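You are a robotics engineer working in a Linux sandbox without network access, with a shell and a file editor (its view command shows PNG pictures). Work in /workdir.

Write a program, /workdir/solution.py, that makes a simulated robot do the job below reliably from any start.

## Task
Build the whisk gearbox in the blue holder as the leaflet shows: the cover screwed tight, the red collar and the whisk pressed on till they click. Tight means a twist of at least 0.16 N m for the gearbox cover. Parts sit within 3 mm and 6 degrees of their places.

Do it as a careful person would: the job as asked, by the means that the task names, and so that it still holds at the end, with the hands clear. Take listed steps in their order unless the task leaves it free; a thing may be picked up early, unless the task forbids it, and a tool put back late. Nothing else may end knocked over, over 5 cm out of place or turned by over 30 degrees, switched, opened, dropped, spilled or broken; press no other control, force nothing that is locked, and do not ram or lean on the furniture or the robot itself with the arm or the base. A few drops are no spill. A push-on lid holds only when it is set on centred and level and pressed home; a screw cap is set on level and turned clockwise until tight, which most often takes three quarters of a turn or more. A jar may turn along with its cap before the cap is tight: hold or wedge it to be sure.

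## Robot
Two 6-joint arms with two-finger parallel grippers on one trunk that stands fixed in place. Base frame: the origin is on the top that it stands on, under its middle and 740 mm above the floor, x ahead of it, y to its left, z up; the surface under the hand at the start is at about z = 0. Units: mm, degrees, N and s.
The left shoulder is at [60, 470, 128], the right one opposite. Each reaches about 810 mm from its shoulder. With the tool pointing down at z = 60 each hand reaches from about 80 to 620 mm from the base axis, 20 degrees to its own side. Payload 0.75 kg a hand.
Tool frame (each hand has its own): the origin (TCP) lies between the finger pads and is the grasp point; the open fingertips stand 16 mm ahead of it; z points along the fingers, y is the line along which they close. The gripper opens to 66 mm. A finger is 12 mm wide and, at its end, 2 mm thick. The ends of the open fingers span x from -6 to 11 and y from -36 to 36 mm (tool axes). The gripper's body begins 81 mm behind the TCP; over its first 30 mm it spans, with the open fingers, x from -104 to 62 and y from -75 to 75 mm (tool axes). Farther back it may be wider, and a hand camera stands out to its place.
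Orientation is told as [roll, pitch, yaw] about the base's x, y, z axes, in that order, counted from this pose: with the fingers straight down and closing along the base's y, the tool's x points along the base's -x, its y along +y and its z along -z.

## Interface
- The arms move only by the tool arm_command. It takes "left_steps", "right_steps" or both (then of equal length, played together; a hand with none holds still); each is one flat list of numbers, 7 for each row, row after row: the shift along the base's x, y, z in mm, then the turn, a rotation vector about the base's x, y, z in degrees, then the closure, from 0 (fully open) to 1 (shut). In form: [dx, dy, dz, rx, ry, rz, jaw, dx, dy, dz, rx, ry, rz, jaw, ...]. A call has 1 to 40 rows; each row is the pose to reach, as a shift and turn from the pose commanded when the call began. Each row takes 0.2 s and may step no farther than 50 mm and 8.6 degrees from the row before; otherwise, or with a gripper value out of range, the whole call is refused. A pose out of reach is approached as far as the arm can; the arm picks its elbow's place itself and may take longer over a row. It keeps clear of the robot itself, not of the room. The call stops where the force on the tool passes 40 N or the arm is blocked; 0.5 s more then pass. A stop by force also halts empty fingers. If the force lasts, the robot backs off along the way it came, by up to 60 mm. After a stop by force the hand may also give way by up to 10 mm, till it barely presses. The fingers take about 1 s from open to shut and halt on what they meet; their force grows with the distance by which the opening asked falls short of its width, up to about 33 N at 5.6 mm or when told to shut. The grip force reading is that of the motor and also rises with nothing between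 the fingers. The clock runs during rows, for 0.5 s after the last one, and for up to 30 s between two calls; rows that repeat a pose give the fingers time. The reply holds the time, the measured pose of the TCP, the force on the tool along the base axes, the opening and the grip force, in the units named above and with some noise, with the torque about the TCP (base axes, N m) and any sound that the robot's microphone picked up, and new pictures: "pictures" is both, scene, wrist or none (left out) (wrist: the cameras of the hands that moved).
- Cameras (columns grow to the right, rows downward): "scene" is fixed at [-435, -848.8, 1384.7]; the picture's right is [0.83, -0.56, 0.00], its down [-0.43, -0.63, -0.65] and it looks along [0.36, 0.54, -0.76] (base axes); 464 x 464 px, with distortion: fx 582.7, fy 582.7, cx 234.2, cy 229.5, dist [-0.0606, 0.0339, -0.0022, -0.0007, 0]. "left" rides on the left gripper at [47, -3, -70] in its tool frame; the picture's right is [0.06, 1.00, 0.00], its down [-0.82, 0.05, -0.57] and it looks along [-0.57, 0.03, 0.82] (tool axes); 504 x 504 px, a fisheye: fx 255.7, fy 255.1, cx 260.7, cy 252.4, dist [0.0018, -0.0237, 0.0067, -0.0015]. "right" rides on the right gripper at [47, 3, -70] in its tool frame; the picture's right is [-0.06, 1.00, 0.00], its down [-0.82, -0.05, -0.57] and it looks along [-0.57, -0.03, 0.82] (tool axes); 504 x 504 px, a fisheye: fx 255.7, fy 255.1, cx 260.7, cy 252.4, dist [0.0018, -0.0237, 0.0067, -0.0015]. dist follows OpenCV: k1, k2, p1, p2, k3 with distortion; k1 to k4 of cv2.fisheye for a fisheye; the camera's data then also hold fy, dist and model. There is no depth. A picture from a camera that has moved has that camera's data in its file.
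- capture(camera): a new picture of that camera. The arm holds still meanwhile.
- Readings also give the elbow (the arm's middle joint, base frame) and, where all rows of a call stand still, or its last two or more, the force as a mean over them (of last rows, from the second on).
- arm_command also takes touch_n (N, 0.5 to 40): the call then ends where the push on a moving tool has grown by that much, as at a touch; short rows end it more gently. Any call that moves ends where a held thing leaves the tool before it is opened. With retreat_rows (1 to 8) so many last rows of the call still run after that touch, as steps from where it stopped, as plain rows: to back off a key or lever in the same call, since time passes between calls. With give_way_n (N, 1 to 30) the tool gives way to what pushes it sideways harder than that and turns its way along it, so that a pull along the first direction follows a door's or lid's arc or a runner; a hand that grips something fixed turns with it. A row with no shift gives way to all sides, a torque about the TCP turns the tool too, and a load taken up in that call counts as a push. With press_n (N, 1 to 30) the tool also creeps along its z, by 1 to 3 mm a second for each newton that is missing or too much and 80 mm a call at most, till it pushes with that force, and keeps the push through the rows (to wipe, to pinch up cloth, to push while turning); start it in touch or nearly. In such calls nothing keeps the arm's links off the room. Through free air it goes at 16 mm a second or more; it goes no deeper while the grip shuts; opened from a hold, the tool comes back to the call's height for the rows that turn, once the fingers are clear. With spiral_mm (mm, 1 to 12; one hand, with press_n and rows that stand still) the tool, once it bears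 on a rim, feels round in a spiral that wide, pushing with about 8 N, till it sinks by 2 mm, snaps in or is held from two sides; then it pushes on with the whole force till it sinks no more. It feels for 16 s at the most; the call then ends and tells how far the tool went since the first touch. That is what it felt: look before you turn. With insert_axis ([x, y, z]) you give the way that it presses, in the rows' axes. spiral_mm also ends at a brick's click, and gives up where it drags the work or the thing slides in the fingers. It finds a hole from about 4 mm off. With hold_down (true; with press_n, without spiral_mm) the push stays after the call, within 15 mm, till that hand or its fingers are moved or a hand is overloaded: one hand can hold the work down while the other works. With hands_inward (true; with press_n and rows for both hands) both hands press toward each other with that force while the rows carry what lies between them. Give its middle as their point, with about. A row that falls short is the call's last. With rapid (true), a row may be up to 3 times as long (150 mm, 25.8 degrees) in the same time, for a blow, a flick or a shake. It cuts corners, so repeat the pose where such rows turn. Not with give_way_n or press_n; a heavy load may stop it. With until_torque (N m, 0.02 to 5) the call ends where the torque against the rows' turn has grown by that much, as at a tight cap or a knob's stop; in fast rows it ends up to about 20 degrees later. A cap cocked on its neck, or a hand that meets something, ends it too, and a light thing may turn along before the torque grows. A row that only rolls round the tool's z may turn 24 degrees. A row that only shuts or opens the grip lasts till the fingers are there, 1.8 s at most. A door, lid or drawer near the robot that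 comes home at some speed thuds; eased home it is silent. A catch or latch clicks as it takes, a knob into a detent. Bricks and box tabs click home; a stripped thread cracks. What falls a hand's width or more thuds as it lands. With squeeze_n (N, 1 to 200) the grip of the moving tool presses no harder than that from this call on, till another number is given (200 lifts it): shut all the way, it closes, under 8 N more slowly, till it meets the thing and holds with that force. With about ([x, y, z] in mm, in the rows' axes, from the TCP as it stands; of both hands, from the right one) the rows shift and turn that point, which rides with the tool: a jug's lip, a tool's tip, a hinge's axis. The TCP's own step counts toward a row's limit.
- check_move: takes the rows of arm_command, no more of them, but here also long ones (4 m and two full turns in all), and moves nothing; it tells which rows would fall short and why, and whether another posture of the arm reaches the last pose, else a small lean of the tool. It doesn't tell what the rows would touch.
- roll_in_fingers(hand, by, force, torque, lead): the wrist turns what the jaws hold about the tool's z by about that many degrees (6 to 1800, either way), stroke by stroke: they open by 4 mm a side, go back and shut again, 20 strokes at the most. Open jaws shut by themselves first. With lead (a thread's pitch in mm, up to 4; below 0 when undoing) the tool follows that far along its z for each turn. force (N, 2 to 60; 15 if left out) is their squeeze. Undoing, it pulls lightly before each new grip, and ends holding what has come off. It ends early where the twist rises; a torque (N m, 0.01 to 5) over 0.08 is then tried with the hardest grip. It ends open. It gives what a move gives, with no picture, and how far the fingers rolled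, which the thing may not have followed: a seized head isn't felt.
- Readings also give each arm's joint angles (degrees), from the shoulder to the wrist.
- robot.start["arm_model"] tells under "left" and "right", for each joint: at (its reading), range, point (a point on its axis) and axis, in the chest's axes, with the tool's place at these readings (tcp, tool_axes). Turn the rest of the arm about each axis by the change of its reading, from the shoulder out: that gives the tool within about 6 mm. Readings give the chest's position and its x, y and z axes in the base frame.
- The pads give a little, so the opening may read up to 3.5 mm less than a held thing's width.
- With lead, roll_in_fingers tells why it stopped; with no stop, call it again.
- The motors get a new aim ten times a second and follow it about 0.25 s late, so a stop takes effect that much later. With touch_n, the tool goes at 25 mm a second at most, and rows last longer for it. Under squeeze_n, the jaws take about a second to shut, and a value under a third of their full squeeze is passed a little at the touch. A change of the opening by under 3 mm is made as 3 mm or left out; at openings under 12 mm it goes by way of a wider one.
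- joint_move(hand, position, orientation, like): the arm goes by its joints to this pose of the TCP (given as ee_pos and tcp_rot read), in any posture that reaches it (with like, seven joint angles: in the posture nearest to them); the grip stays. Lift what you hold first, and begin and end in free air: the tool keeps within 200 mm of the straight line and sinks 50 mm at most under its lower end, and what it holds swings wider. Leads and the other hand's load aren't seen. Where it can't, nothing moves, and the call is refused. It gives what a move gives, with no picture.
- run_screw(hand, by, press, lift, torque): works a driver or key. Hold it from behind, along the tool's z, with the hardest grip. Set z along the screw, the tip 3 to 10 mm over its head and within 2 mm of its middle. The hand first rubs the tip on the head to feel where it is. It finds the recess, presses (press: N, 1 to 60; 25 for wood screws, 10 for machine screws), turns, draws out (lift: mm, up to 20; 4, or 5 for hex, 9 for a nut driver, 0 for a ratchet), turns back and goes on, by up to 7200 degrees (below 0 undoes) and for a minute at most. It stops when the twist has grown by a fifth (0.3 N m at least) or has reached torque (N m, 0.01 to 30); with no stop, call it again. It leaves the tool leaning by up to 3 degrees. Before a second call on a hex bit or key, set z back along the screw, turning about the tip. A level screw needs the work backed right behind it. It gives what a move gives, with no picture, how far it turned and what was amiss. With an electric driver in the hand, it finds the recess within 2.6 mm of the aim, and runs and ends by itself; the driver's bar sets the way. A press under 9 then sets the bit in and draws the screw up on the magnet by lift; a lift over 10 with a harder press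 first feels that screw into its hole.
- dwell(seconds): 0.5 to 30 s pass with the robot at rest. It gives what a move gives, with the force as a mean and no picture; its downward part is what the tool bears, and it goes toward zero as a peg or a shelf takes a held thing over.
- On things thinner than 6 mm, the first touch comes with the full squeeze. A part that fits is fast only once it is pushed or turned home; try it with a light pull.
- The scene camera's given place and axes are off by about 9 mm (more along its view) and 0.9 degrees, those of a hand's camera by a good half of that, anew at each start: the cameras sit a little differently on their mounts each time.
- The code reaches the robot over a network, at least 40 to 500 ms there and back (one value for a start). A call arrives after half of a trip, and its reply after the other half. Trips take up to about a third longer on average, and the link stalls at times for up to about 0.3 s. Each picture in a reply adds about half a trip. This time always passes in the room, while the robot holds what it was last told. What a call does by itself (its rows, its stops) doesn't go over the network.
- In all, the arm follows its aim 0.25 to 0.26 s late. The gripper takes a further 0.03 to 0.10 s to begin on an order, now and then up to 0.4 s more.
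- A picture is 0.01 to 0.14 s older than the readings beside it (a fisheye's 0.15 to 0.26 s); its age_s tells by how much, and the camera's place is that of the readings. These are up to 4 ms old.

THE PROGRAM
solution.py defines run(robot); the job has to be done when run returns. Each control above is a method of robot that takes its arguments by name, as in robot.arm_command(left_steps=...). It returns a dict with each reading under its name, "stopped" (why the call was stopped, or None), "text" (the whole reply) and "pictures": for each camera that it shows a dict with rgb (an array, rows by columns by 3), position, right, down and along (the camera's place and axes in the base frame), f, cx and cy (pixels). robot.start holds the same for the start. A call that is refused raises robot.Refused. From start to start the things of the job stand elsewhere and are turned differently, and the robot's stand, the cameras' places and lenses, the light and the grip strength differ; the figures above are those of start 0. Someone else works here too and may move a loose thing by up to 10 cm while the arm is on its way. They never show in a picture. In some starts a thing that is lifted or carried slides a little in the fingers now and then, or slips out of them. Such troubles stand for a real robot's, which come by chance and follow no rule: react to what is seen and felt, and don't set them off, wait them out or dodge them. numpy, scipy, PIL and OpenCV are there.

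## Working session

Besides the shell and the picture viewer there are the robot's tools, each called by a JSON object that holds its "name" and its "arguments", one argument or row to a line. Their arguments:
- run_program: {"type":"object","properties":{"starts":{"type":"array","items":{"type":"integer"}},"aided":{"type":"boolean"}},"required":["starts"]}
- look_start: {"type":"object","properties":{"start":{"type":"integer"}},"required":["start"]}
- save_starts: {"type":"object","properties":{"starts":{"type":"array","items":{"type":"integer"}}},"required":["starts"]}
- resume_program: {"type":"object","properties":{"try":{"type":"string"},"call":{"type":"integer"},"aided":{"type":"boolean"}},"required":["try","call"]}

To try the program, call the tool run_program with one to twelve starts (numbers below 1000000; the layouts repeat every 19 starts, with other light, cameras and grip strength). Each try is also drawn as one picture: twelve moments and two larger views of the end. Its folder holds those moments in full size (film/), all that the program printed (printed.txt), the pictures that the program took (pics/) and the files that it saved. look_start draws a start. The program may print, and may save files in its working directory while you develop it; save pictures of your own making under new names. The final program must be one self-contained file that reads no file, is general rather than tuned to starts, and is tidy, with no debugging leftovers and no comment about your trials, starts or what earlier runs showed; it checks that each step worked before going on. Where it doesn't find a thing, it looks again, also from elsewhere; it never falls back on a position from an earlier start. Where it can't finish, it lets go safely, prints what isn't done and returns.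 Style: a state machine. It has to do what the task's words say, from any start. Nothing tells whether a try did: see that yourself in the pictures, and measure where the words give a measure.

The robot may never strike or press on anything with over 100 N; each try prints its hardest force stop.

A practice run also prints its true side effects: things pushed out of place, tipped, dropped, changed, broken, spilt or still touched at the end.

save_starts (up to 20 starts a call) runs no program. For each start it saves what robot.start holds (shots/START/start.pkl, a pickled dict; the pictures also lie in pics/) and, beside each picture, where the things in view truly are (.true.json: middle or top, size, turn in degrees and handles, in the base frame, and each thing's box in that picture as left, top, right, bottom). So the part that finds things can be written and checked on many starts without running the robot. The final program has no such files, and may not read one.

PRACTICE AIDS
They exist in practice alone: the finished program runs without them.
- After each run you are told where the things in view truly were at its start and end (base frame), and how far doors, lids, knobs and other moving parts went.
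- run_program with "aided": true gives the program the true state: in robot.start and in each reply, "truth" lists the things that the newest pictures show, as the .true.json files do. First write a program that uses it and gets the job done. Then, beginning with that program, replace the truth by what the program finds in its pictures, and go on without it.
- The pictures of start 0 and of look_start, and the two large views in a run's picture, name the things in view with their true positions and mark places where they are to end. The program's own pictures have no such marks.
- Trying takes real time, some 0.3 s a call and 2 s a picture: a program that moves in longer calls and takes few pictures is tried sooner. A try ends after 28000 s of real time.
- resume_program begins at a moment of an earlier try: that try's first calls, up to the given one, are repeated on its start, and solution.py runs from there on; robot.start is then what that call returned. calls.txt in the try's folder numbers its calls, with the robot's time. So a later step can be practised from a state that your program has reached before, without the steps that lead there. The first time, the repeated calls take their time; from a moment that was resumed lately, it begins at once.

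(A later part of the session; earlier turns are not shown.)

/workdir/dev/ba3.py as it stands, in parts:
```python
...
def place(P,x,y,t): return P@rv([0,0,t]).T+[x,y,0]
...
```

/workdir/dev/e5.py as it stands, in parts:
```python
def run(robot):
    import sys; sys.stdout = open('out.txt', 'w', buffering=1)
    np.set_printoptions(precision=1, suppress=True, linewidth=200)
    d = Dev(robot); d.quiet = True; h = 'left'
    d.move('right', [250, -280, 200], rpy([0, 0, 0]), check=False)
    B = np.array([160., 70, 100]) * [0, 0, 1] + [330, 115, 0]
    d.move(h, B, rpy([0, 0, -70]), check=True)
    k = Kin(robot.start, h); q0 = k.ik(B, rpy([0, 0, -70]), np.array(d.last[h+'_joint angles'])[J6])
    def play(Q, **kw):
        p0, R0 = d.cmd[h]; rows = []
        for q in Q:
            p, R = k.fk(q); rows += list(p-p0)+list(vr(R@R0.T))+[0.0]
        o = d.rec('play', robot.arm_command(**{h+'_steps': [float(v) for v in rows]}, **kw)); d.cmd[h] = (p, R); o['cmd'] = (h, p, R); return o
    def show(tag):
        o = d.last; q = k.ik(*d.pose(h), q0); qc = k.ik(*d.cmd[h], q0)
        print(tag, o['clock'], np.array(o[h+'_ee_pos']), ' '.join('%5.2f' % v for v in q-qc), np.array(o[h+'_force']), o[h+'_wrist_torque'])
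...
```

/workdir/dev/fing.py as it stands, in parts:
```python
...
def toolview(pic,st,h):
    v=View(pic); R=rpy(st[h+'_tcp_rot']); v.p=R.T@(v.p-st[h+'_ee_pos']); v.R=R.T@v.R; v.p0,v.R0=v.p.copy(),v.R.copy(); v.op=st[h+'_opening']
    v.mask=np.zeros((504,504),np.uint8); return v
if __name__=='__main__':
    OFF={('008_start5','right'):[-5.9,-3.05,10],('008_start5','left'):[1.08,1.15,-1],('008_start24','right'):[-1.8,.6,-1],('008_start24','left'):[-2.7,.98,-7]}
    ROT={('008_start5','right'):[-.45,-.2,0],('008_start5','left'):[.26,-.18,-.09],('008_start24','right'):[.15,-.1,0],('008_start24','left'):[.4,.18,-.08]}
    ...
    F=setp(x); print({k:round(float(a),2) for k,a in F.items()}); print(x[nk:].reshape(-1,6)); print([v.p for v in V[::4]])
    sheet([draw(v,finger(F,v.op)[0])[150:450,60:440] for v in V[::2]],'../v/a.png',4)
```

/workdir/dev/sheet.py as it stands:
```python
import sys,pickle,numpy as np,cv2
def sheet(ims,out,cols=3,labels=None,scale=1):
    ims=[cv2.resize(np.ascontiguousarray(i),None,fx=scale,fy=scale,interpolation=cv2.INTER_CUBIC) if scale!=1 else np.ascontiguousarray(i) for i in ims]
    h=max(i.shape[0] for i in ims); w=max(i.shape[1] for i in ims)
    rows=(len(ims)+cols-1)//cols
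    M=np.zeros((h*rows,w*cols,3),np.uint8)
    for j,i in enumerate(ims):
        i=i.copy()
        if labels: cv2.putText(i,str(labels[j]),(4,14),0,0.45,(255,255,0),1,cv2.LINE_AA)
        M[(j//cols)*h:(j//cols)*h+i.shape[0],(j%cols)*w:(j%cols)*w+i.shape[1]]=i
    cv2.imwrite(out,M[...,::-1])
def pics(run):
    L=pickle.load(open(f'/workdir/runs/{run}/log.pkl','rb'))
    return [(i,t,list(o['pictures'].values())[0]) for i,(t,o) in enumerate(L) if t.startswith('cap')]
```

View /workdir/v/a.png

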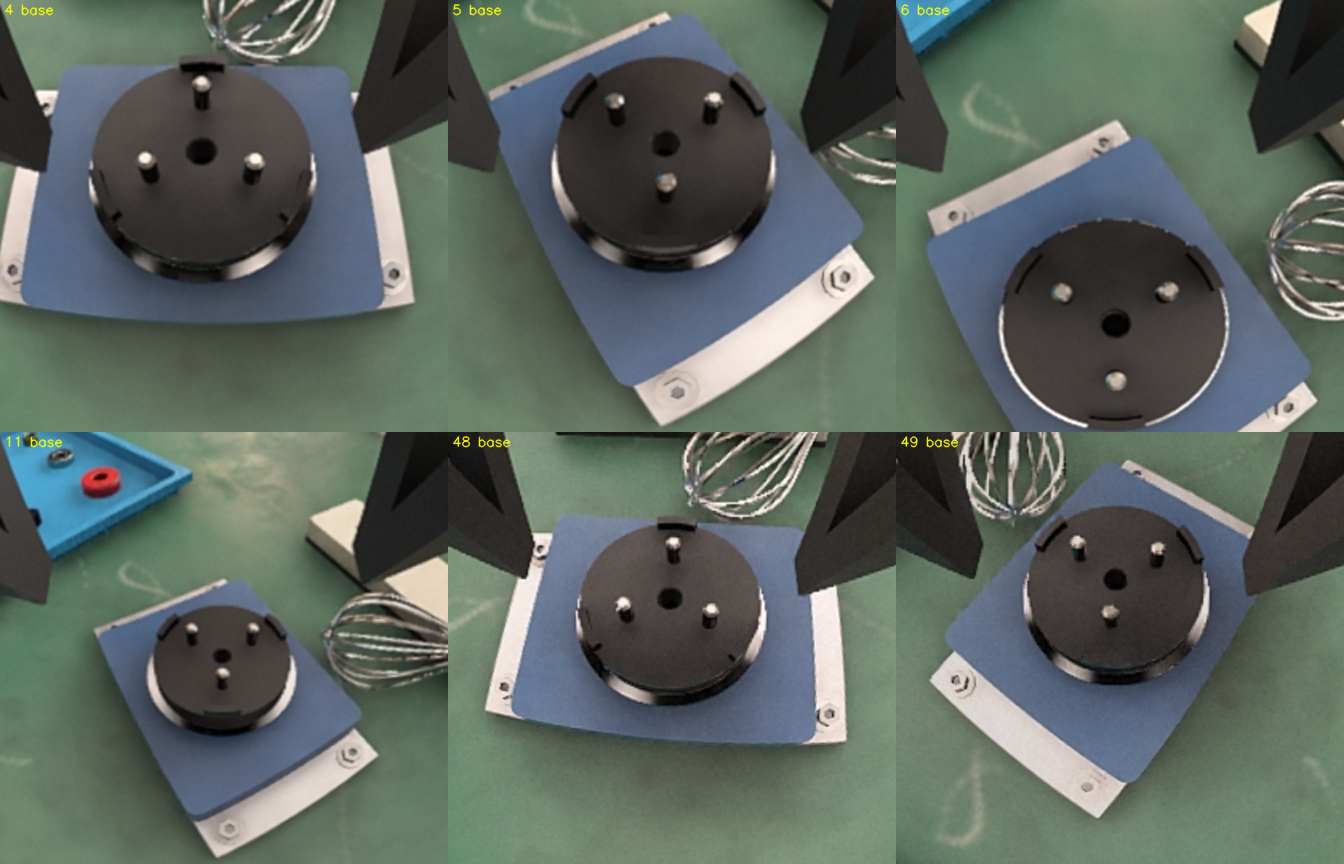

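```bash
cd /workdir; df -h . | tail -1; du -sh runs; mkdir -p src; cat > src/10_geometry.py <<'EOF'
"""Builds the whisk gearbox in the blue holder, in the order of the leaflet.

The arms' readings are some millimetres and degrees off, so every picture of a hand camera is
also used to calibrate that arm against the fingers, the holder and the trays. Lengths are in
mm and angles in degrees.
"""
import cv2
import numpy as np

RAD = np.pi / 180
X, Y, Z = np.eye(3)


def turn(vector):
    """The rotation matrix of a rotation vector."""
    return cv2.Rodrigues(np.asarray(vector, float) * RAD)[0]


def turn_vector(matrix):
    return cv2.Rodrigues(np.ascontiguousarray(matrix))[0].ravel() / RAD


def tool_axes(yaw, pitch=0.0, roll=0.0):
    """The tool's axes for an orientation as the robot tells it."""
    return turn(yaw * Z) @ turn(pitch * Y) @ turn(roll * X) @ np.diag([-1.0, 1.0, -1.0])


def unit(vector):
    return vector / (np.linalg.norm(vector, axis=-1, keepdims=True) + 1e-12)


def length(vector):
    return np.linalg.norm(vector, axis=-1)


def dot(a, b):
    return (a * b).sum(-1)


def wrap(angle, period=360.0):
    return (angle + period / 2) % period - period / 2


def heading(vector):
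    return np.arctan2(vector[..., 1], vector[..., 0]) / RAD


def towards(angle):
    """The level unit vector of a heading."""
    angle = np.asarray(angle, float) * RAD
    return np.stack([np.cos(angle), np.sin(angle), 0 * angle], -1)


def turn_onto(a, b):
    """The least rotation that takes unit vector a to unit vector b."""
    axis = np.cross(a, b)
    return turn(unit(axis) * np.arctan2(length(axis), a @ b) / RAD)


class Pose:
    """A place p with axes R; calling it carries points from its own frame to the outer one."""

    def __init__(self, p, axes=None):
        self.p = np.array(p, float)
        self.R = np.eye(3) if axes is None else axes

    def __call__(self, points):
        return np.asarray(points, float) @ self.R.T + self.p

    def __matmul__(self, other):
        return Pose(self(other.p), self.R @ other.R)

    def __add__(self, shift):
        return Pose(self.p + shift, self.R)

    def inverse(self):
        return Pose(-self.R.T @ self.p, self.R.T)

    def gap(self, other):
        """Shift and rotation vector from this pose to the other."""
        return np.r_[other.p - self.p, turn_vector(other.R @ self.R.T)]

    def moved(self, gap):
        return Pose(self.p + gap[:3], turn(gap[3:]) @ self.R)

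    def at_height(self, z):
        return Pose([self.p[0], self.p[1], z], self.R)


class Chain:
    """Kinematics of one arm."""

    JOINTS = [0, 1, 3, 4, 5, 6]

    def __init__(self, start, side):
        model = start['arm_model'][side]
        chest = Pose(start['chest position'], np.array(start['chest axes']).T)
        self.zero = np.array(model['at'])[self.JOINTS]
        self.limits = np.array(model['range'])[self.JOINTS]
        self.points = chest(np.array(model['point'])[self.JOINTS])
        self.axes = unit(np.array(model['axis'])[self.JOINTS] @ chest.R.T)
        self.tool = chest @ Pose(model['tcp'], turn(turn_vector(np.array(model['tool_axes']).T)))
        self.shoulder = self.points[1]

    def links(self, joints):
        """The tool's pose, and a point on each joint's axis with that axis."""
        rotation, shift, points, axes = np.eye(3), np.zeros(3), [], []
        for point, axis, angle in zip(self.points, self.axes, joints - self.zero):
            points.append(rotation @ point + shift)
            axes.append(rotation @ axis)
            rotation = rotation @ turn(axis * angle)
            shift = points[-1] - rotation @ point
        return Pose(shift, rotation) @ self.tool, np.array(points), np.array(axes)

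    def forward(self, joints):
        return self.links(joints)[0]

    def solve(self, goal, seed):
        """The joint angles nearest to the seed that reach the goal, or None."""
        joints = np.array(seed, float)
        for _ in range(30):
            pose, points, axes = self.links(joints)
            error = pose.gap(goal)
            if np.abs(error).max() < 0.01:
                return joints
            slope = np.vstack([np.cross(axes, pose.p - points).T * RAD, axes.T])
            step = np.linalg.solve(slope.T @ slope + 1e-4 * np.eye(6), slope.T @ error)
            joints += step * min(1.0, 25 / np.abs(step).max())
        return None

    def margin(self, joints):
        """How far the nearest joint is from its end."""
        return min((joints - self.limits[:, 0]).min(), (self.limits[:, 1] - joints).min())
EOF
cat > src/20_camera.py <<'EOF'
# ---------------------------------------------------------------- pictures and edges

BRIGHT = np.array([1.0, 1.0, 1.0]) / 3
RED = np.array([1.0, -0.5, -0.5])
GREEN = np.array([-0.5, 1.0, -0.5])
BLUE = np.array([-0.5, -0.5, 1.0])
ANY = np.zeros(3)

# Corners of a finger's outline in the tool frame, y counted from half the opening.
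FINGER_OUTLINE = np.array([[14.79, 15.85, -15], [9.21, 0.16, 16], [-1.02, -0.04, 15.23], [-21.27, 5.72, -40]])
FINGER_ROOT = np.array([[-29, 7, -62], [-29, 45, -62], [22, 45, -62], [21, 33, -45]])


class Edges:
    """Points on edges, each with its tangent and the colour by which its left side stands out."""

    def __init__(self, points, tangents, colour):
        self.points, self.tangents = points, tangents
        self.colour = np.broadcast_to(colour, points.shape)

    @staticmethod
    def circle(radius, z, colour, count=48, centre=(0.0, 0.0)):
        angles = (np.arange(count) + 0.5) * 360 / count
        return Edges(radius * towards(angles) + [centre[0], centre[1], z], towards(angles + 90), colour)

    @staticmethod
    def line(start, end, colour, count, trim=0.0):
        start, end = np.array(start, float), np.array(end, float)
        along = unit(end - start)
        steps = np.linspace(trim, length(end - start) - trim, count)
        return Edges(start + steps[:, None] * along, np.tile(along, (count, 1)), colour)

    @staticmethod
    def rectangle(half_x, half_y, z, colour, count, trim):
        corners = np.array([[1, -1, 1], [1, 1, 1], [-1, 1, 1], [-1, -1, 1]]) * [half_x, half_y, z]
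        return Edges.join(*(Edges.line(corners[k - 1], corners[k], colour, count, trim) for k in range(4)))

    @staticmethod
    def join(*many):
        return Edges(*(np.vstack([getattr(e, name) for e in many]) for name in ('points', 'tangents', 'colour')))

    def __getitem__(self, chosen):
        return Edges(self.points[chosen], self.tangents[chosen], self.colour[chosen])

    def __len__(self):
        return len(self.points)

    def placed(self, pose):
        return Edges(pose(self.points), self.tangents @ pose.R.T, self.colour)

    def wall_seen(self, eye):
        """The sine of the angle under which the wall below each edge point is seen; below 0 it is hidden."""
        return dot(np.cross(self.tangents, Z), unit(eye - self.points))


def behind_cylinder(points, eye, centre, radius, top):
    """Which points an upright cylinder hides from the eye."""
    way = eye - points
    flat, offset = way[:, :2], points[:, :2] - centre[:2]
    limit = np.clip((top - points[:, 2]) / np.maximum(way[:, 2], 1e-6), 0, 1)
    nearest = np.clip(-dot(offset, flat) / (dot(flat, flat) + 1e-9), 0, limit)
    return (length(offset + flat * nearest[:, None]) < radius) & (limit > 0)


class View:
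    """One picture of a hand camera, with the camera's pose as far as it is known."""

    def __init__(self, picture, pose):
        self.pose = pose
        self.rgb = picture['rgb']
        self.smooth = cv2.GaussianBlur(self.rgb.astype(np.float32), (0, 0), 0.6)
        self.focal = np.array([picture['f'], picture['fy']])
        self.centre = np.array([picture['cx'], picture['cy']])
        self.lens = np.r_[picture['dist'][::-1], 1.0]
        rows, columns = np.mgrid[:self.rgb.shape[0], :self.rgb.shape[1]]
        inside = np.hypot(columns - self.centre[0], rows - self.centre[1]) < self.focal[0]
        self.clear = cv2.erode(inside.astype(np.uint8), np.ones((5, 5)), borderValue=0)

    def project(self, points):
        local = (points - self.pose.p) @ self.pose.R
        radius = length(local[..., :2]) + 1e-9
        angle = np.minimum(np.arctan2(radius, local[..., 2]), 1.4)
        scale = angle * np.polyval(self.lens, angle ** 2) / radius
        return local[..., :2] * scale[..., None] * self.focal + self.centre

    def rays(self, pixels):
        offset = (np.asarray(pixels, float) - self.centre) / self.focal
        angle = radius = length(offset) + 1e-9
        for _ in range(8):
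            angle = radius / np.polyval(self.lens, angle ** 2)
        local = np.concatenate([offset * (np.sin(angle) / radius)[..., None], np.cos(angle)[..., None]], -1)
        return local @ self.pose.R.T

    def cover(self, points, margin=4):
        """Marks the hull of these points as blocking the view."""
        hull = cv2.convexHull(np.round(self.project(points)).astype(np.int32))
        cv2.fillConvexPoly(self.clear, hull, 0)
        cv2.polylines(self.clear, [hull], True, 0, 2 * margin)

    def is_clear(self, pixels):
        index = np.clip(np.round(pixels).astype(int), 0, np.array(self.clear.shape[::-1]) - 1)
        return self.clear[index[..., 1], index[..., 0]] > 0

    def colours(self, pixels):
        pixels = np.atleast_3d(pixels.T).T.astype(np.float32)
        return cv2.remap(self.smooth, pixels[..., 0], pixels[..., 1], cv2.INTER_LINEAR,
                         borderMode=cv2.BORDER_REPLICATE)

    def match(self, edges, reach, least=8.0):
        """Seeks each edge point across its edge, up to reach pixels away.

        Gives the distance to what was found in pixels, how fast the projected point crosses the edge
        as it moves in space, and which points were found.
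        """
        pixels = self.project(edges.points)
        along = unit(self.project(edges.points + 0.05 * edges.tangents) - pixels)
        across = along[:, ::-1] * [-1, 1]
        steps = np.arange(-reach - 1.5, reach + 1.51, 0.5)
        track = pixels[:, None] + steps[:, None] * across[:, None]
        profile = sum(self.colours(track + side * along[:, None]) for side in (-1, 0, 1)) / 3
        change, steps = profile[:, :-4] - profile[:, 4:], steps[2:-2]
        strength = np.where(edges.colour.any(1)[:, None], dot(change, edges.colour[:, None]), length(change) / 1.7)
        peaks = (strength[:, 1:-1] >= strength[:, :-2]) & (strength[:, 1:-1] > strength[:, 2:])
        score = np.where(peaks, strength[:, 1:-1] * np.exp(-0.5 * (steps[1:-1] / reach) ** 2), 0)
        best = score.argmax(1) + 1
        before, peak, after = (strength[np.arange(len(best)), best + k] for k in (-1, 0, 1))
        distance = steps[best] + 0.25 * (before - after) / np.minimum(before - 2 * peak + after, -1e-6)
        slope = np.stack([dot(self.project(edges.points + 0.05 * axis) - pixels, across) for axis in (X, Y, Z)], 1)
        found = (score.max(1) > 0) & (peak > least)
        return np.where(found, distance, 0.0), slope / 0.05, found

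    def visible(self, edges):
        return edges[self.is_clear(self.project(edges.points))]


def edge_weights(distance, found, reach):
    """Weights of edge matches: wary while the search is wide, and deaf to outliers."""
    noise = max(0.5, reach / 4)
    return found / noise ** 2 / (1 + (distance / noise) ** 2)
EOF
cat > src/30_calibration.py <<'EOF'
# ---------------------------------------------------------------- fixtures and calibration

class Fixture:
    """A thing that stays in its place and whose edges show where a camera is."""

    def __init__(self, belief):
        self.belief = belief
        self.slot = belief.allot([100.0, 100.0, 100.0])
        self.known = False

    @property
    def pose(self):
        x, y, yaw = self.belief.mean[self.slot]
        return Pose([x, y, 0], turn(yaw * Z))

    @property
    def yaw(self):
        return self.belief.mean[self.slot][2]

    def put(self, place, yaw):
        self.belief.reset(self.slot, [place[0], place[1], yaw], [15.0, 15.0, 5.0])
        self.known = True


class Tray(Fixture):
    FLOOR, RIM = 4.0, 17.0

    def __init__(self, belief, half, colour):
        super().__init__(belief)
        self.half = np.array(half)
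        self.rim = Edges.rectangle(*half, self.RIM, colour, 24, 6)

    def edges(self, eye):
        rim = self.rim.placed(self.pose)
        return rim[(rim.wall_seen(eye) < 0) & (length(rim.points - eye) < 420)]


class Holder(Fixture):
    """The blue block on its plate, with the gear base and what has been built on it."""

    BLOCK, PLATE = np.array([38.1, 45.95, 20.0]), np.array([37.5, 61.45, 6.0])
    DRUM_RADIUS, DRUM_TOP = 25.65, 36.0

    def __init__(self, belief):
        super().__init__(belief)
        self.block = Edges.rectangle(*self.BLOCK, BLUE, 16, 7)
        plate = Edges.rectangle(*self.PLATE, RED + BRIGHT, 16, 3)
        self.plate = plate[np.abs(plate.points[:, 1]) > self.BLOCK[1] + 3]
        drum = Edges.circle(self.DRUM_RADIUS, self.DRUM_TOP, -BLUE - BRIGHT)
        self.drum = drum[np.abs(wrap(heading(drum.points), 120)) > 22]
        self.ring = Edges.circle(29.0, 26.5, -BLUE, 40)
        self.built = []

    def edges(self, eye):
        eye = self.pose.inverse()(eye)
        plate = self.plate[self.plate.wall_seen(eye) < 0.15]
        past_block = plate.points + (eye - plate.points) * (self.BLOCK[2] - self.PLATE[2]) / (eye[2] - self.PLATE[2])
        plate = plate[np.abs(past_block[:, 1]) > self.BLOCK[1] + 2]
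        plate = plate[np.abs(past_block[:, 1])[np.abs(past_block[:, 1]) > self.BLOCK[1] + 2] > 0]
        edges = Edges.join(self.block[self.block.wall_seen(eye) < 0.01], plate)
        edges = edges[~behind_cylinder(edges.points, eye, np.zeros(3), 30.5, 27.0)]
        edges = edges[~behind_cylinder(edges.points, eye, np.zeros(3), self.DRUM_RADIUS + 1.5, self.DRUM_TOP + 3)]
        edges = Edges.join(edges, self.drum[self.drum.wall_seen(eye) < -0.15])
        for radius, top in self.built:
            edges = edges[~behind_cylinder(edges.points, eye, np.zeros(3), radius + 1.5, top)]
        return edges.placed(self.pose)


class Belief:
    """A Gaussian estimate of the arms' errors, the cameras' mounts and the fixtures' places."""

    def __init__(self):
        self.mean, self.spread = np.zeros(0), np.zeros((0, 0))

    def allot(self, deviations):
        slot = slice(len(self.mean), len(self.mean) + len(deviations))
        self.mean = np.pad(self.mean, (0, len(deviations)))
        self.spread = np.pad(self.spread, (0, len(deviations)))
        self.reset(slot, 0.0, deviations)
        return slot

    def reset(self, slot, mean, deviations):
        self.fade(slot, 0.0, deviations)
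        self.mean[slot] = mean

    def fade(self, slot, kept, deviations):
        """Lets these values drift back towards zero, keeping a share of what was known."""
        self.mean[slot] *= kept
        self.spread[slot, :] *= kept
        self.spread[:, slot] *= kept
        self.spread[slot, slot] += np.diag(np.square(deviations)) * (1 - kept ** 2)

    def update(self, measure, reaches):
        """Takes in one picture; measure(reach) gives slopes, distances and weights at the present mean."""
        start, knowledge = self.mean.copy(), np.linalg.inv(self.spread)
        for reach in reaches:
            slope, distance, weight = measure(reach)
            total = knowledge + slope.T @ (slope * weight[:, None])
            self.mean += np.linalg.solve(total, slope.T @ (weight * distance) - knowledge @ (self.mean - start))
        self.spread = np.linalg.inv(total)


class Eye:
    """An arm's hand camera, and what its pictures have told about that arm's errors."""

    WANDER = np.array([0.08, 0.2, 0.2, 0.25, 0.25, 0.2])

    def __init__(self, belief, chain, picture, tool):
        self.belief, self.chain = belief, chain
        self.offset = belief.allot([2.5] * 6)
        self.wander = belief.allot(self.WANDER)
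        self.mount = belief.allot([6.0] * 3 + [0.5] * 3)
        axes = np.array([picture['right'], picture['down'], picture['along']]).T
        self.told_mount = tool.inverse() @ Pose(picture['position'], turn(turn_vector(axes)))
        self.last_joints = np.zeros(6)

    def memory(self, joints):
        """The share of the error seen in the last picture that still holds at these joint angles."""
        return np.exp(-length(joints - self.last_joints) / 60)

    def bias(self, joints):
        """True joint angles less read ones."""
        return self.belief.mean[self.offset] + self.memory(joints) * self.belief.mean[self.wander]

    def in_tool(self):
        return self.told_mount.moved(self.belief.mean[self.mount])

    def fit_fingers(self, picture, opening, reaches):
        """Finds the camera's place on the hand from the outline of the empty fingers."""
        view, outline = View(picture, self.in_tool()), []
        for side in (1, -1):
            corners = ((FINGER_OUTLINE + opening / 2 * Y) * [1, side, 1])
            for start, end, count in zip(corners, corners[1:], (14, 5, 20)):
                ends = (start, end)[::side]
                outline.append(Edges.line(*ends, -BRIGHT, count, 0.1 * length(end - start)))
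        outline = Edges.join(*outline)

        def measure(reach):
            view.pose = self.in_tool()
            distance, slope, found = view.match(outline, reach, 15)
            slopes = np.zeros((len(outline), len(self.belief.mean)))
            slopes[:, self.mount] = -np.hstack([slope, np.cross(outline.points - view.pose.p, slope) * RAD])
            return slopes, distance, edge_weights(distance, found, reach)

        self.belief.update(measure, reaches)

    def see(self, picture, joints, opening, fixtures, reaches, load=None):
        """Fits the fixtures in a picture and gives it as a view; load is a hull of points in the tool frame."""
        self.belief.fade(self.wander, 0.95 * self.memory(joints), self.WANDER)
        self.last_joints = joints
        view = View(picture, self.in_tool())
        finger = np.vstack([FINGER_OUTLINE, FINGER_ROOT]) + opening / 2 * Y
        finger = np.linspace(finger, np.roll(finger, 1, 0), 5).reshape(-1, 3)
        for side in (1, -1):
            view.cover(finger * [1, side, 1])
        free = view.clear.copy()
        if load is not None:
            view.cover(load)
        view.matched = dict.fromkeys(fixtures, 0)

        def measure(reach):
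            tool, points, axes = self.chain.links(joints + self.bias(joints))
            view.pose = tool @ self.in_tool()
            by_joint = np.vstack([np.cross(axes, view.pose.p - points).T * RAD, axes.T])
            rows = [(np.zeros((0, len(self.belief.mean))), np.zeros(0), np.zeros(0))]
            for fixture in fixtures:
                edges = view.visible(fixture.edges(view.pose.p))
                if len(edges) < 8:
                    continue
                distance, slope, found = view.match(edges, reach)
                by_camera = -np.hstack([slope, np.cross(edges.points - view.pose.p, slope) * RAD])
                slopes = np.zeros((len(edges), len(self.belief.mean)))
                slopes[:, self.offset] = slopes[:, self.wander] = by_camera @ by_joint
                slopes[:, self.mount] = by_camera @ np.kron(np.eye(2), tool.R)
                slopes[:, fixture.slot] = np.c_[slope[:, :2], np.cross(edges.points - fixture.pose.p, slope)[:, 2] * RAD]
                rows.append((slopes, distance, edge_weights(distance, found, reach)))
                view.matched[fixture] = (int((found & (np.abs(distance) < 1)).sum()), len(edges))
            return tuple(np.concatenate(column) for column in zip(*rows))

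        self.belief.update(measure, reaches)
        view.tool = self.chain.forward(joints + self.bias(joints))
        view.pose, view.clear = view.tool @ self.in_tool(), free
        return view
EOF
sed -i '/plate = plate\[np.abs(past_block\[:, 1\])\[np.abs/d' src/30_calibration.py
cat > dev/load.py <<'EOF'
import glob,sys,pickle,os,json
sys.path.insert(0,'/workdir/dev')
for _f in sorted(glob.glob('/workdir/src/*.py')): exec(compile(open(_f).read(),_f,'exec'),globals())
from sheet import sheet
np.set_printoptions(precision=2,suppress=True,linewidth=200)
def draw(v,P,col=(255,255,0),sc=1,im=None,r=12):
    im=cv2.resize(v.rgb,None,fx=sc,fy=sc,interpolation=cv2.INTER_CUBIC) if im is None else im
    if len(P):
        for u in v.project(np.asarray(P,float)): cv2.circle(im,tuple(int(k) for k in np.round(((u+.5)*sc-.5)*16)),r,col,-1,cv2.LINE_AA,4)
    return im
def rect(v,c,u,w,half,res,step=5,gamma=1):
    "rectified picture of the plane through c with axes u (right), w (up)"
    g=np.arange(-half,half,res); B,A=np.meshgrid(-g,g,indexing='ij')
    uv=v.project(np.array(c,float)+A[...,None]*u+B[...,None]*w).astype(np.float32)
    im=cv2.remap(v.rgb,uv[...,0],uv[...,1],cv2.INTER_CUBIC); im=(255*(im/255.)**gamma).astype(np.uint8)
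    if step:
        for x in np.arange(-(half//step)*step,half-res,step):
            k=int(round((x+half)/res)); col=(0,255,255) if x else (255,0,0); im[k,::6]=col; im[::6,k]=col
    return im
EOF
cat > dev/t_cal.py <<'EOF'
from load import *
import time
def replay008(run,verbose=False):
    L=pickle.load(open(f'/workdir/runs/{run}/log.pkl','rb')); st=L[0][1]
    B=Belief(); C={h:Chain(st,h) for h in ('left','right')}
    rd=lambda s,h:Pose(s[h+'_ee_pos'],tool_axes(*s[h+'_tcp_rot'][::-1]))
    E={h:Eye(B,C[h],st['pictures'][h],rd(st,h)) for h in C}
    H=Holder(B); bt=Tray(B,(116,110),BLUE); wt=Tray(B,(115,110),RED+BRIGHT)
    H.put((255,5),2); bt.put((172,250),-70); wt.put((222,-240),-107)
    for h in C: E[h].fit_fingers(st['pictures'][h],st[h+'_opening'],(25,20,15,10,6,4,3,2,2)); print(h,B.mean[E[h].mount])
    V={}; n={'left':0,'right':0}
    for i,(t,o) in enumerate(L):
        if t.startswith('cap') and 'jaw' in t:
            h=list(o['pictures'])[0]
            if o['state'][h+'_opening']>10: E[h].fit_fingers(o['pictures'][h],o['state'][h+'_opening'],(4,3,2)); print(h,B.mean[E[h].mount])
    for i,(t,o) in enumerate(L):
        if not t.startswith('cap') or 'jaw' in t: continue
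        h=list(o['pictures'])[0]; s=o['state']; q=C[h].solve(rd(s,h),np.array(s[h+'_joint angles'])[Chain.JOINTS])
        pred=C[h].forward(q+E[h].bias(q)); t0=time.time()
        v=E[h].see(o['pictures'][h],q,s[h+'_opening'],[H,bt,wt],(30,30,20,20,12,8,5,3,2) if n[h]<2 else (12,8,5,3,2,2)); n[h]+=1
        V[i]=v; v.tag=t[4:]
        if verbose: print(i,h[0],t[4:12],pred.gap(v.tool),list(v.matched.values()),round(time.time()-t0,2))
    print(B.mean)
    return V,(H,bt,wt)
if __name__=='__main__':
    V,F=replay008('008_start5',True)
    ims=[]
    for i in (2,5,14,26,49,58,63,74):
        v=V[i]; im=draw(v,np.vstack([v.visible(f.edges(v.pose.p)).points for f in F])); im[v.clear==0]//=2; im[v.clear==0,0]+=60; ims.append(im[::-1,::-1])
    sheet(ims,'../v/a.png',4,scale=.75)
EOF
cd dev; python t_cal.py
```

```text
/dev/vda        252G  1.7G   80G   3% /
243M	runs
left [ 1.21  0.26 -2.13 -0.04 -0.2  -0.43]
right [-6.17 -3.55  9.24 -0.48 -0.07  0.19]
right [-6.17 -3.52  9.23 -0.47 -0.07  0.2 ]
right [-6.2  -3.51  9.28 -0.47 -0.07  0.21]
right [-6.18 -3.54  9.29 -0.48 -0.09  0.2 ]
right [-6.17 -3.56  9.3  -0.49 -0.11  0.19]
left [ 1.24  0.23 -2.11 -0.06 -0.23 -0.44]
left [ 1.22  0.25 -2.04 -0.05 -0.24 -0.44]
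left [ 1.26  0.37 -2.03  0.   -0.26 -0.4 ]
left [ 1.29  0.43 -2.01  0.02 -0.29 -0.38]
2 r base [ 0.64  4.67 -5.76  0.16 -0.67  2.95] [(102, 102), (15, 15), (18, 18)] 0.03
3 r base [-1.35  1.95  1.25  0.02 -0.87  0.29] [(116, 130), 0, (10, 10)] 0.03
4 r base [ 0.73  0.32 -0.08  0.02 -0.06 -0.05] [(70, 70), 0, 0] 0.02
5 r base [-0.24 -0.15 -0.81  0.03  0.11 -0.34] [(108, 109), (23, 23), 0] 0.02
6 r base [ 0.26  0.67  0.09  0.01 -0.01  0.13] [(115, 115), (25, 25), 0] 0.02
7 r base [-1.19  0.43 -0.18 -0.05 -0.09 -0.03] [(112, 112), (42, 42), 0] 0.02
8 r base [ 0.5  -1.1  -0.25 -0.12 -0.04 -0.28] [(106, 106), 0, (21, 21)] 0.02
9 r base [-0.18  0.46 -0.02  0.05  0.05  0.22] [(116, 116), (26, 26), 0] 0.02
10 r base [ 0.13 -0.27 -0.22  0.06  0.1   0.26] [(114, 115), (23, 23), 0] 0.02
11 r base [ 0.65  1.28  0.67 -0.03 -0.1   0.29] [(78, 78), (25, 25), 0] 0.02
12 r base [ 0.59 -0.64 -0.54 -0.09 -0.1  -0.  ] [(84, 84), 0, 0] 0.02
14 r wtray [ 0.62  1.2   0.79  0.36 -0.05 -0.34] [(37, 37), 0, (61, 61)] 0.02
16 r yellow b [-0.44 -1.4   0.36 -0.23  0.01 -0.21] [0, 0, (30, 31)] 0.01
17 r yellow b [ 0.33  0.28 -0.42  0.03 -0.08 -0.02] [0, 0, (47, 47)] 0.01
20 r spindle  [-0.68 -0.02  1.33  0.09  0.05  0.02] [(21, 22), 0, (29, 29)] 0.02
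21 r spindle  [ 1.08  1.56  0.47  0.23 -0.13 -0.08] [(27, 28), 0, (32, 32)] 0.02
22 r spindle  [ 0.34  0.09 -0.59 -0.17 -0.03  0.19] [(26, 28), 0, (41, 41)] 0.02
25 r pin deck [-0.2  -1.23 -0.03 -0.02 -0.02 -0.34] [(23, 28), 0, (29, 33)] 0.02
26 r pin deck [ 0.6   0.67 -0.18 -0.01 -0.04 -0.05] [(24, 28), 0, (54, 58)] 0.02
27 r pin deck [-0.14 -0.25 -0.36 -0.05  0.05 -0.05] [(22, 27), 0, (49, 51)] 0.02
30 r gearbox  [-0.69  0.25  1.22  0.19  0.05 -0.1 ] [0, 0, (34, 34)] 0.02
31 r gearbox  [ 1.18  0.58  0.33  0.12 -0.28  0.04] [0, 0, (37, 37)] 0.02
32 r gearbox  [-0.61 -0.35 -1.26  0.    0.19 -0.11] [(10, 10), 0, (48, 51)] 0.02
46 l base [ 3.95  4.1  -0.43  1.18 -0.89  3.06] [(102, 102), (19, 19), (15, 15)] 0.03
47 l base [ 2.85 -4.04  2.38  0.02 -0.38 -0.37] [(109, 116), (13, 13), (8, 8)] 0.03
48 l base [-1.12  1.13 -0.65  0.03 -0.    0.06] [(81, 81), 0, 0] 0.02
49 l base [-0.3  -0.16 -0.2  -0.07  0.14  0.12] [(106, 106), 0, (19, 19)] 0.02
50 l base [ 0.45  0.14  0.14  0.06  0.1  -0.28] [(119, 120), 0, (29, 29)] 0.02
51 l base [ 0.19 -0.61  0.38  0.04 -0.05  0.  ] [(113, 113), 0, (22, 22)] 0.02
52 l base [-0.23  1.18 -0.15 -0.05 -0.17 -0.03] [(110, 110), (28, 28), 0] 0.02
53 l base [ 0.27 -0.27 -0.59 -0.05  0.03  0.09] [(111, 111), 0, (19, 19)] 0.02
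54 l base [-0.56 -0.3   0.32 -0.11 -0.11  0.15] [(111, 112), (8, 8), (18, 18)] 0.02
55 l base [ 0.28 -0.49 -0.6   0.29  0.03 -0.24] [(80, 80), 0, (12, 12)] 0.02
56 l base [ 0.27 -0.01  0.12 -0.12 -0.07 -0.01] [(86, 86), 0, 0] 0.01
58 l btray [ 0.17  0.82 -1.21  0.31 -0.02  0.19] [(41, 41), (63, 63), 0] 0.02
59 l btray [-0.52  0.44 -1.48  0.11  0.09 -0.04] [(29, 30), (55, 55), 0] 0.02
60 l white pl [ 0.87  2.3   0.64  0.31 -0.46 -0.28] [0, (32, 32), 0] 0.02
62 l black pl [ 0.55  0.84  0.13  0.19 -0.16 -0.11] [0, (24, 26), 0] 0.02
63 l black pl [ 0.05  0.14 -0.54  0.   -0.05 -0.01] [0, (30, 31), 0] 0.02
65 l brass bu [-3.08  0.75 -1.8   0.11  0.64  0.1 ] [0, (19, 20), 0] 0.02
66 l brass bu [ 0.29 -0.69  0.58 -0.22 -0.1  -0.01] [0, (24, 24), 0] 0.02
68 l spindle  [-1.07  0.1  -0.38  0.03  0.22  0.04] [0, (25, 25), 0] 0.01
69 l spindle  [ 0.35 -0.53  0.07 -0.1  -0.06 -0.06] [0, (27, 27), 0] 0.02
71 l nose col [-0.52  0.27 -0.61  0.04  0.1   0.07] [0, (28, 28), 0] 0.02
72 l nose col [ 0.64 -0.95  0.59 -0.15 -0.11 -0.1 ] [0, (25, 25), 0] 0.01
74 l brass pi [ 0.01  0.01  0.    0.   -0.    0.  ] [0, 0, 0] 0.01
75 l brass pi [ 0.    0.01  0.    0.   -0.    0.  ] [0, 0, 0] 0.01
76 l brass pi [0. 0. 0. 0. 0. 0.] [0, 0, 0] 0.01
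78 l whisk [-0.91 -0.88 -0.02 -0.14  0.05  0.03] [(50, 50), 0, 0] 0.02
91 r whisk [ 0. -0.  0. -0. -0.  0.] [0, 0, 0] 0.02
92 r whisk [-0.62  0.42  0.16  0.07  0.08  0.06] [(16, 16), 0, 0] 0.02
93 r whisk [ 0.02 -0.02 -0.   -0.   -0.   -0.  ] [0, 0, 0] 0.02
[   0.18    0.73   -1.32   -1.72    1.3     2.89    0.05    0.04   -0.05    0.11   -0.07    0.06    1.21    0.57   -2.09    0.09   -0.22   -0.33    0.64    0.59   -0.13   -1.34   -1.31   -2.68
    0.02   -0.01    0.01    0.08   -0.01   -0.02   -6.21   -3.58    9.26   -0.51   -0.06    0.19  252.81   10.62    0.4   179.36  245.    -71.58  218.8  -243.59 -108.33]
```

View /workdir/v/a.png

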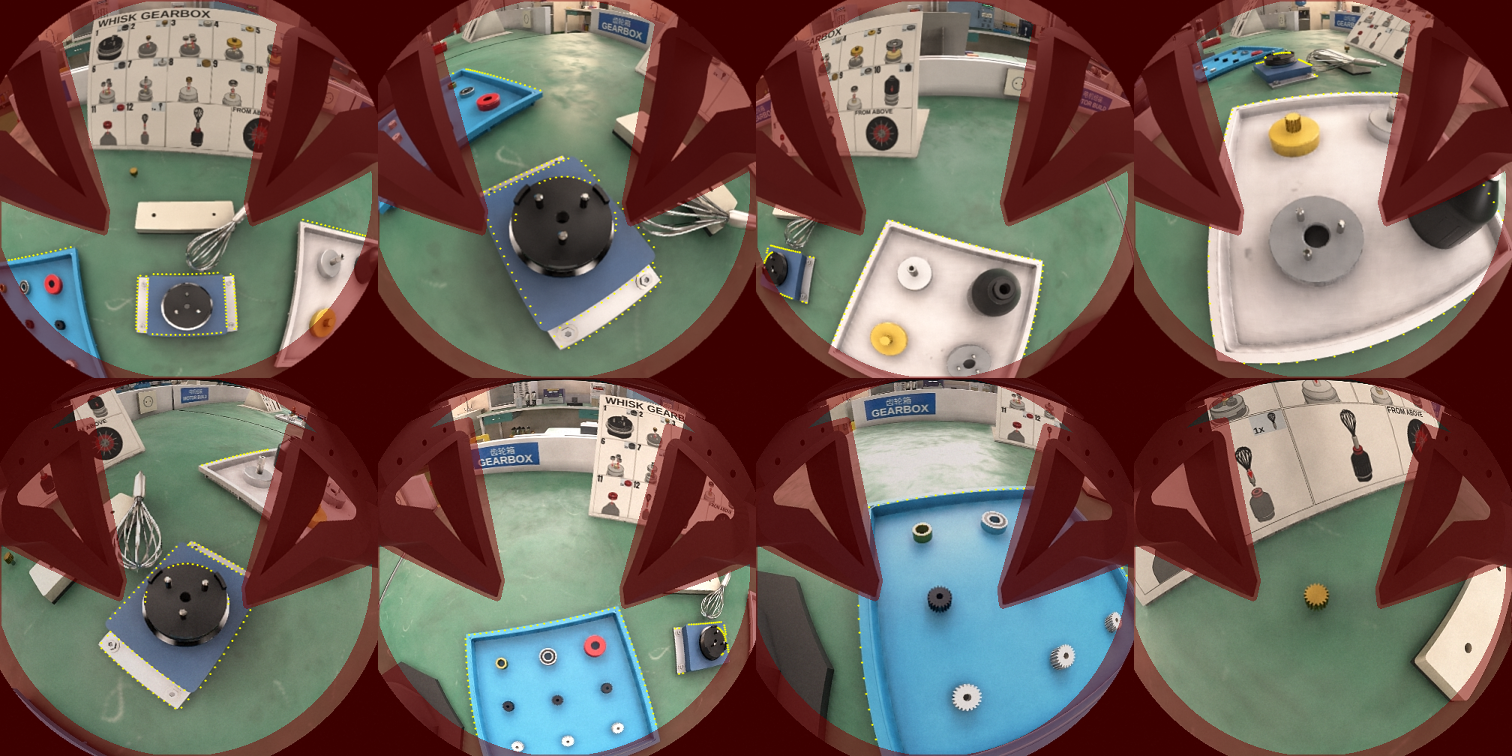

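```bash
cd /workdir/dev; sed -i 's/< self.focal\[0\]$/< 1.07 * self.focal[0]/' ../src/20_camera.py; cat > t_dim.py <<'EOF'
from t_cal import *
from scipy.optimize import least_squares
V,F=replay008('008_start5')
def circ(views,c,z,r,col,far=False,free_z=True,reaches=(8,6,4,3,2,2)):
    "one circle seen in several views; each view may shift a little"
    x=np.r_[c,z,r]
    for re in reaches:
        J=[];D=[];W=[]
        for v in views:
            E=Edges.circle(x[3],x[2],col,72,x[:2]); E=v.visible(E)
            if far: E=E[E.wall_seen(v.pose.p)<0.05]
            d,s,f=v.match(E,re,4); J.append(np.c_[s,dot(s,np.cross(E.tangents,Z))]); D.append(d); W.append(edge_weights(d,f,re))
        J,D,W=map(np.concatenate,(J,D,W)); H=J.T@(J*W[:,None])+np.diag([0,0,0 if free_z else 1e6,0])+1e-3*np.eye(4); x+=np.linalg.solve(H,J.T@(W*D))
    return x,np.median(abs(D))
def side(v,c,half,res,zc,**k):
    w=unit((np.r_[c,0]-v.pose.p)*[1,1,0]); return rect(v,np.r_[c,zc],np.cross(w,Z),Z,half,res,**k)
if __name__=='__main__':
    c=dict(bell=(190,-181),deck=(158,-275),spin=(280,-211),cover=(248,-306))
    print('bell',circ([V[16],V[17],V[25],V[27]],c['bell'],17,22.5,-BLUE,True))
    print('sun',circ([V[16],V[17]],c['bell'],30,6,ANY,free_z=False))
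    print('deck',circ([V[25],V[26],V[27]],c['deck'],20,25.5,-BRIGHT,True))
    print('deckhole',circ([V[25],V[26],V[27]],c['deck'],20,7,-BRIGHT))
    print('spin',circ([V[20],V[21],V[22]],c['spin'],17,22.5,ANY,True))
    print('spin top',circ([V[20],V[21],V[22]],c['spin'],44,5,ANY,True,reaches=(4,3,2,2)))
    print('cover',circ([V[30],V[31],V[32]],c['cover'],72,5.5,-BRIGHT))
    ims=[side(V[27],c['bell'],30,.15,22),side(V[27],c['deck'],30,.15,22),side(V[22],c['spin'],30,.15,25),side(V[32],c['cover'],45,.225,45,gamma=.6),
      rect(V[20],(280,-211,44),-Y,X,10,.05,step=2.5),rect(V[25],(158,-275,30),-Y,X,30,.15),rect(V[30],(248,-306,72),-Y,X,20,.1,gamma=.5),side(V[26],c['cover'],45,.225,45,gamma=.6)]
    sheet(ims,'../v/a.png',4)
EOF
python t_dim.py | tail -7
```

```text
left [ 1.24  0.23 -2.11 -0.06 -0.23 -0.44]
left [ 1.22  0.25 -2.04 -0.05 -0.24 -0.44]
left [ 1.26  0.37 -2.03  0.   -0.26 -0.4 ]
left [ 1.29  0.43 -2.01  0.02 -0.29 -0.38]
[   0.14    0.83   -1.49   -1.76    1.34    2.73    0.05    0.04   -0.08    0.13   -0.1     0.06    1.21    0.55   -2.09    0.08   -0.22   -0.33    0.57    0.6    -0.16   -1.34   -1.31   -2.65
    0.02   -0.02    0.01    0.06   -0.02   -0.04   -6.21   -3.57    9.26   -0.5    -0.06    0.19  253.53   10.45    0.29  180.6   244.9   -71.71  219.09 -243.72 -108.43]
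bell (array([ 190.81, -180.73,   16.  ,   22.55]), np.float64(0.20465284311534124))Traceback (most recent call last):
  File "/workdir/dev/t_dim.py", line 20, in <module>
    print('sun',circ([V[16],V[17]],c['bell'],30,6,ANY,free_z=False))
                ~~~~^^^^^^^^^^^^^^^^^^^^^^^^^^^^^^^^^^^^^^^^^^^^^^^
  File "/workdir/dev/t_dim.py", line 13, in circ
    J,D,W=map(np.concatenate,(J,D,W)); H=J.T@(J*W[:,None])+np.diag([0,0,0 if free_z else 1e6,0])+1e-3*np.eye(4); x+=np.linalg.solve(H,J.T@(W*D))
                                                                                                                 ^^^^^^^^^^^^^^^^^^^^^^^^^^^^^^^
numpy._core._exceptions._UFuncOutputCastingError: Cannot cast ufunc 'add' output from dtype('float64') to dtype('int64') with casting rule 'same_kind'
```

View /workdir/v/a.png

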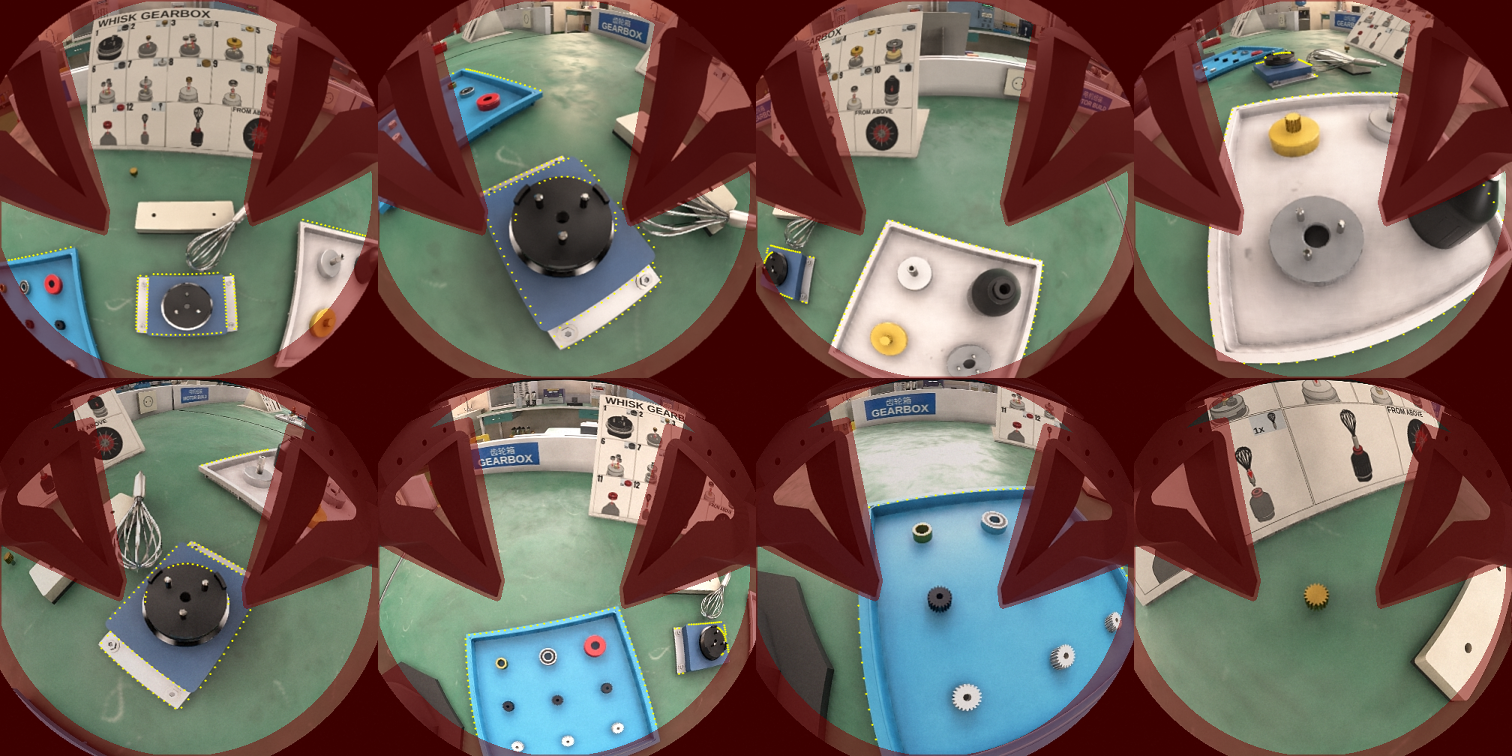

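```bash
cd /workdir/dev; sed -i 's/x=np.r_\[c,z,r\]/x=np.r_[c,z,r].astype(float)/' t_dim.py; sed -i 's/; print(h,B.mean\[E\[h\].mount\])//; /^    print(B.mean)/d' t_cal.py; python t_dim.py | tail -7
```

```text
bell (array([ 190.81, -180.73,   16.  ,   22.55]), np.float64(0.20465284311534124))
sun (array([ 190.73, -180.69,   30.  ,    5.45]), np.float64(0.30639927379355897))
deck (array([ 159.7 , -275.56,   18.6 ,   26.4 ]), np.float64(0.5049774247946472))
deckhole (array([ 160.1 , -275.64,   18.06,    6.89]), np.float64(0.5480564625176929))
spin (array([ 281.03, -209.73,   15.57,   22.  ]), np.float64(0.5255896787505876))
spin top (array([ 280.04, -210.22,   42.98,    4.38]), np.float64(0.6256835824073715))
cover (array([ 249.83, -305.91,   72.27,    5.43]), np.float64(0.6244678256087047))
```

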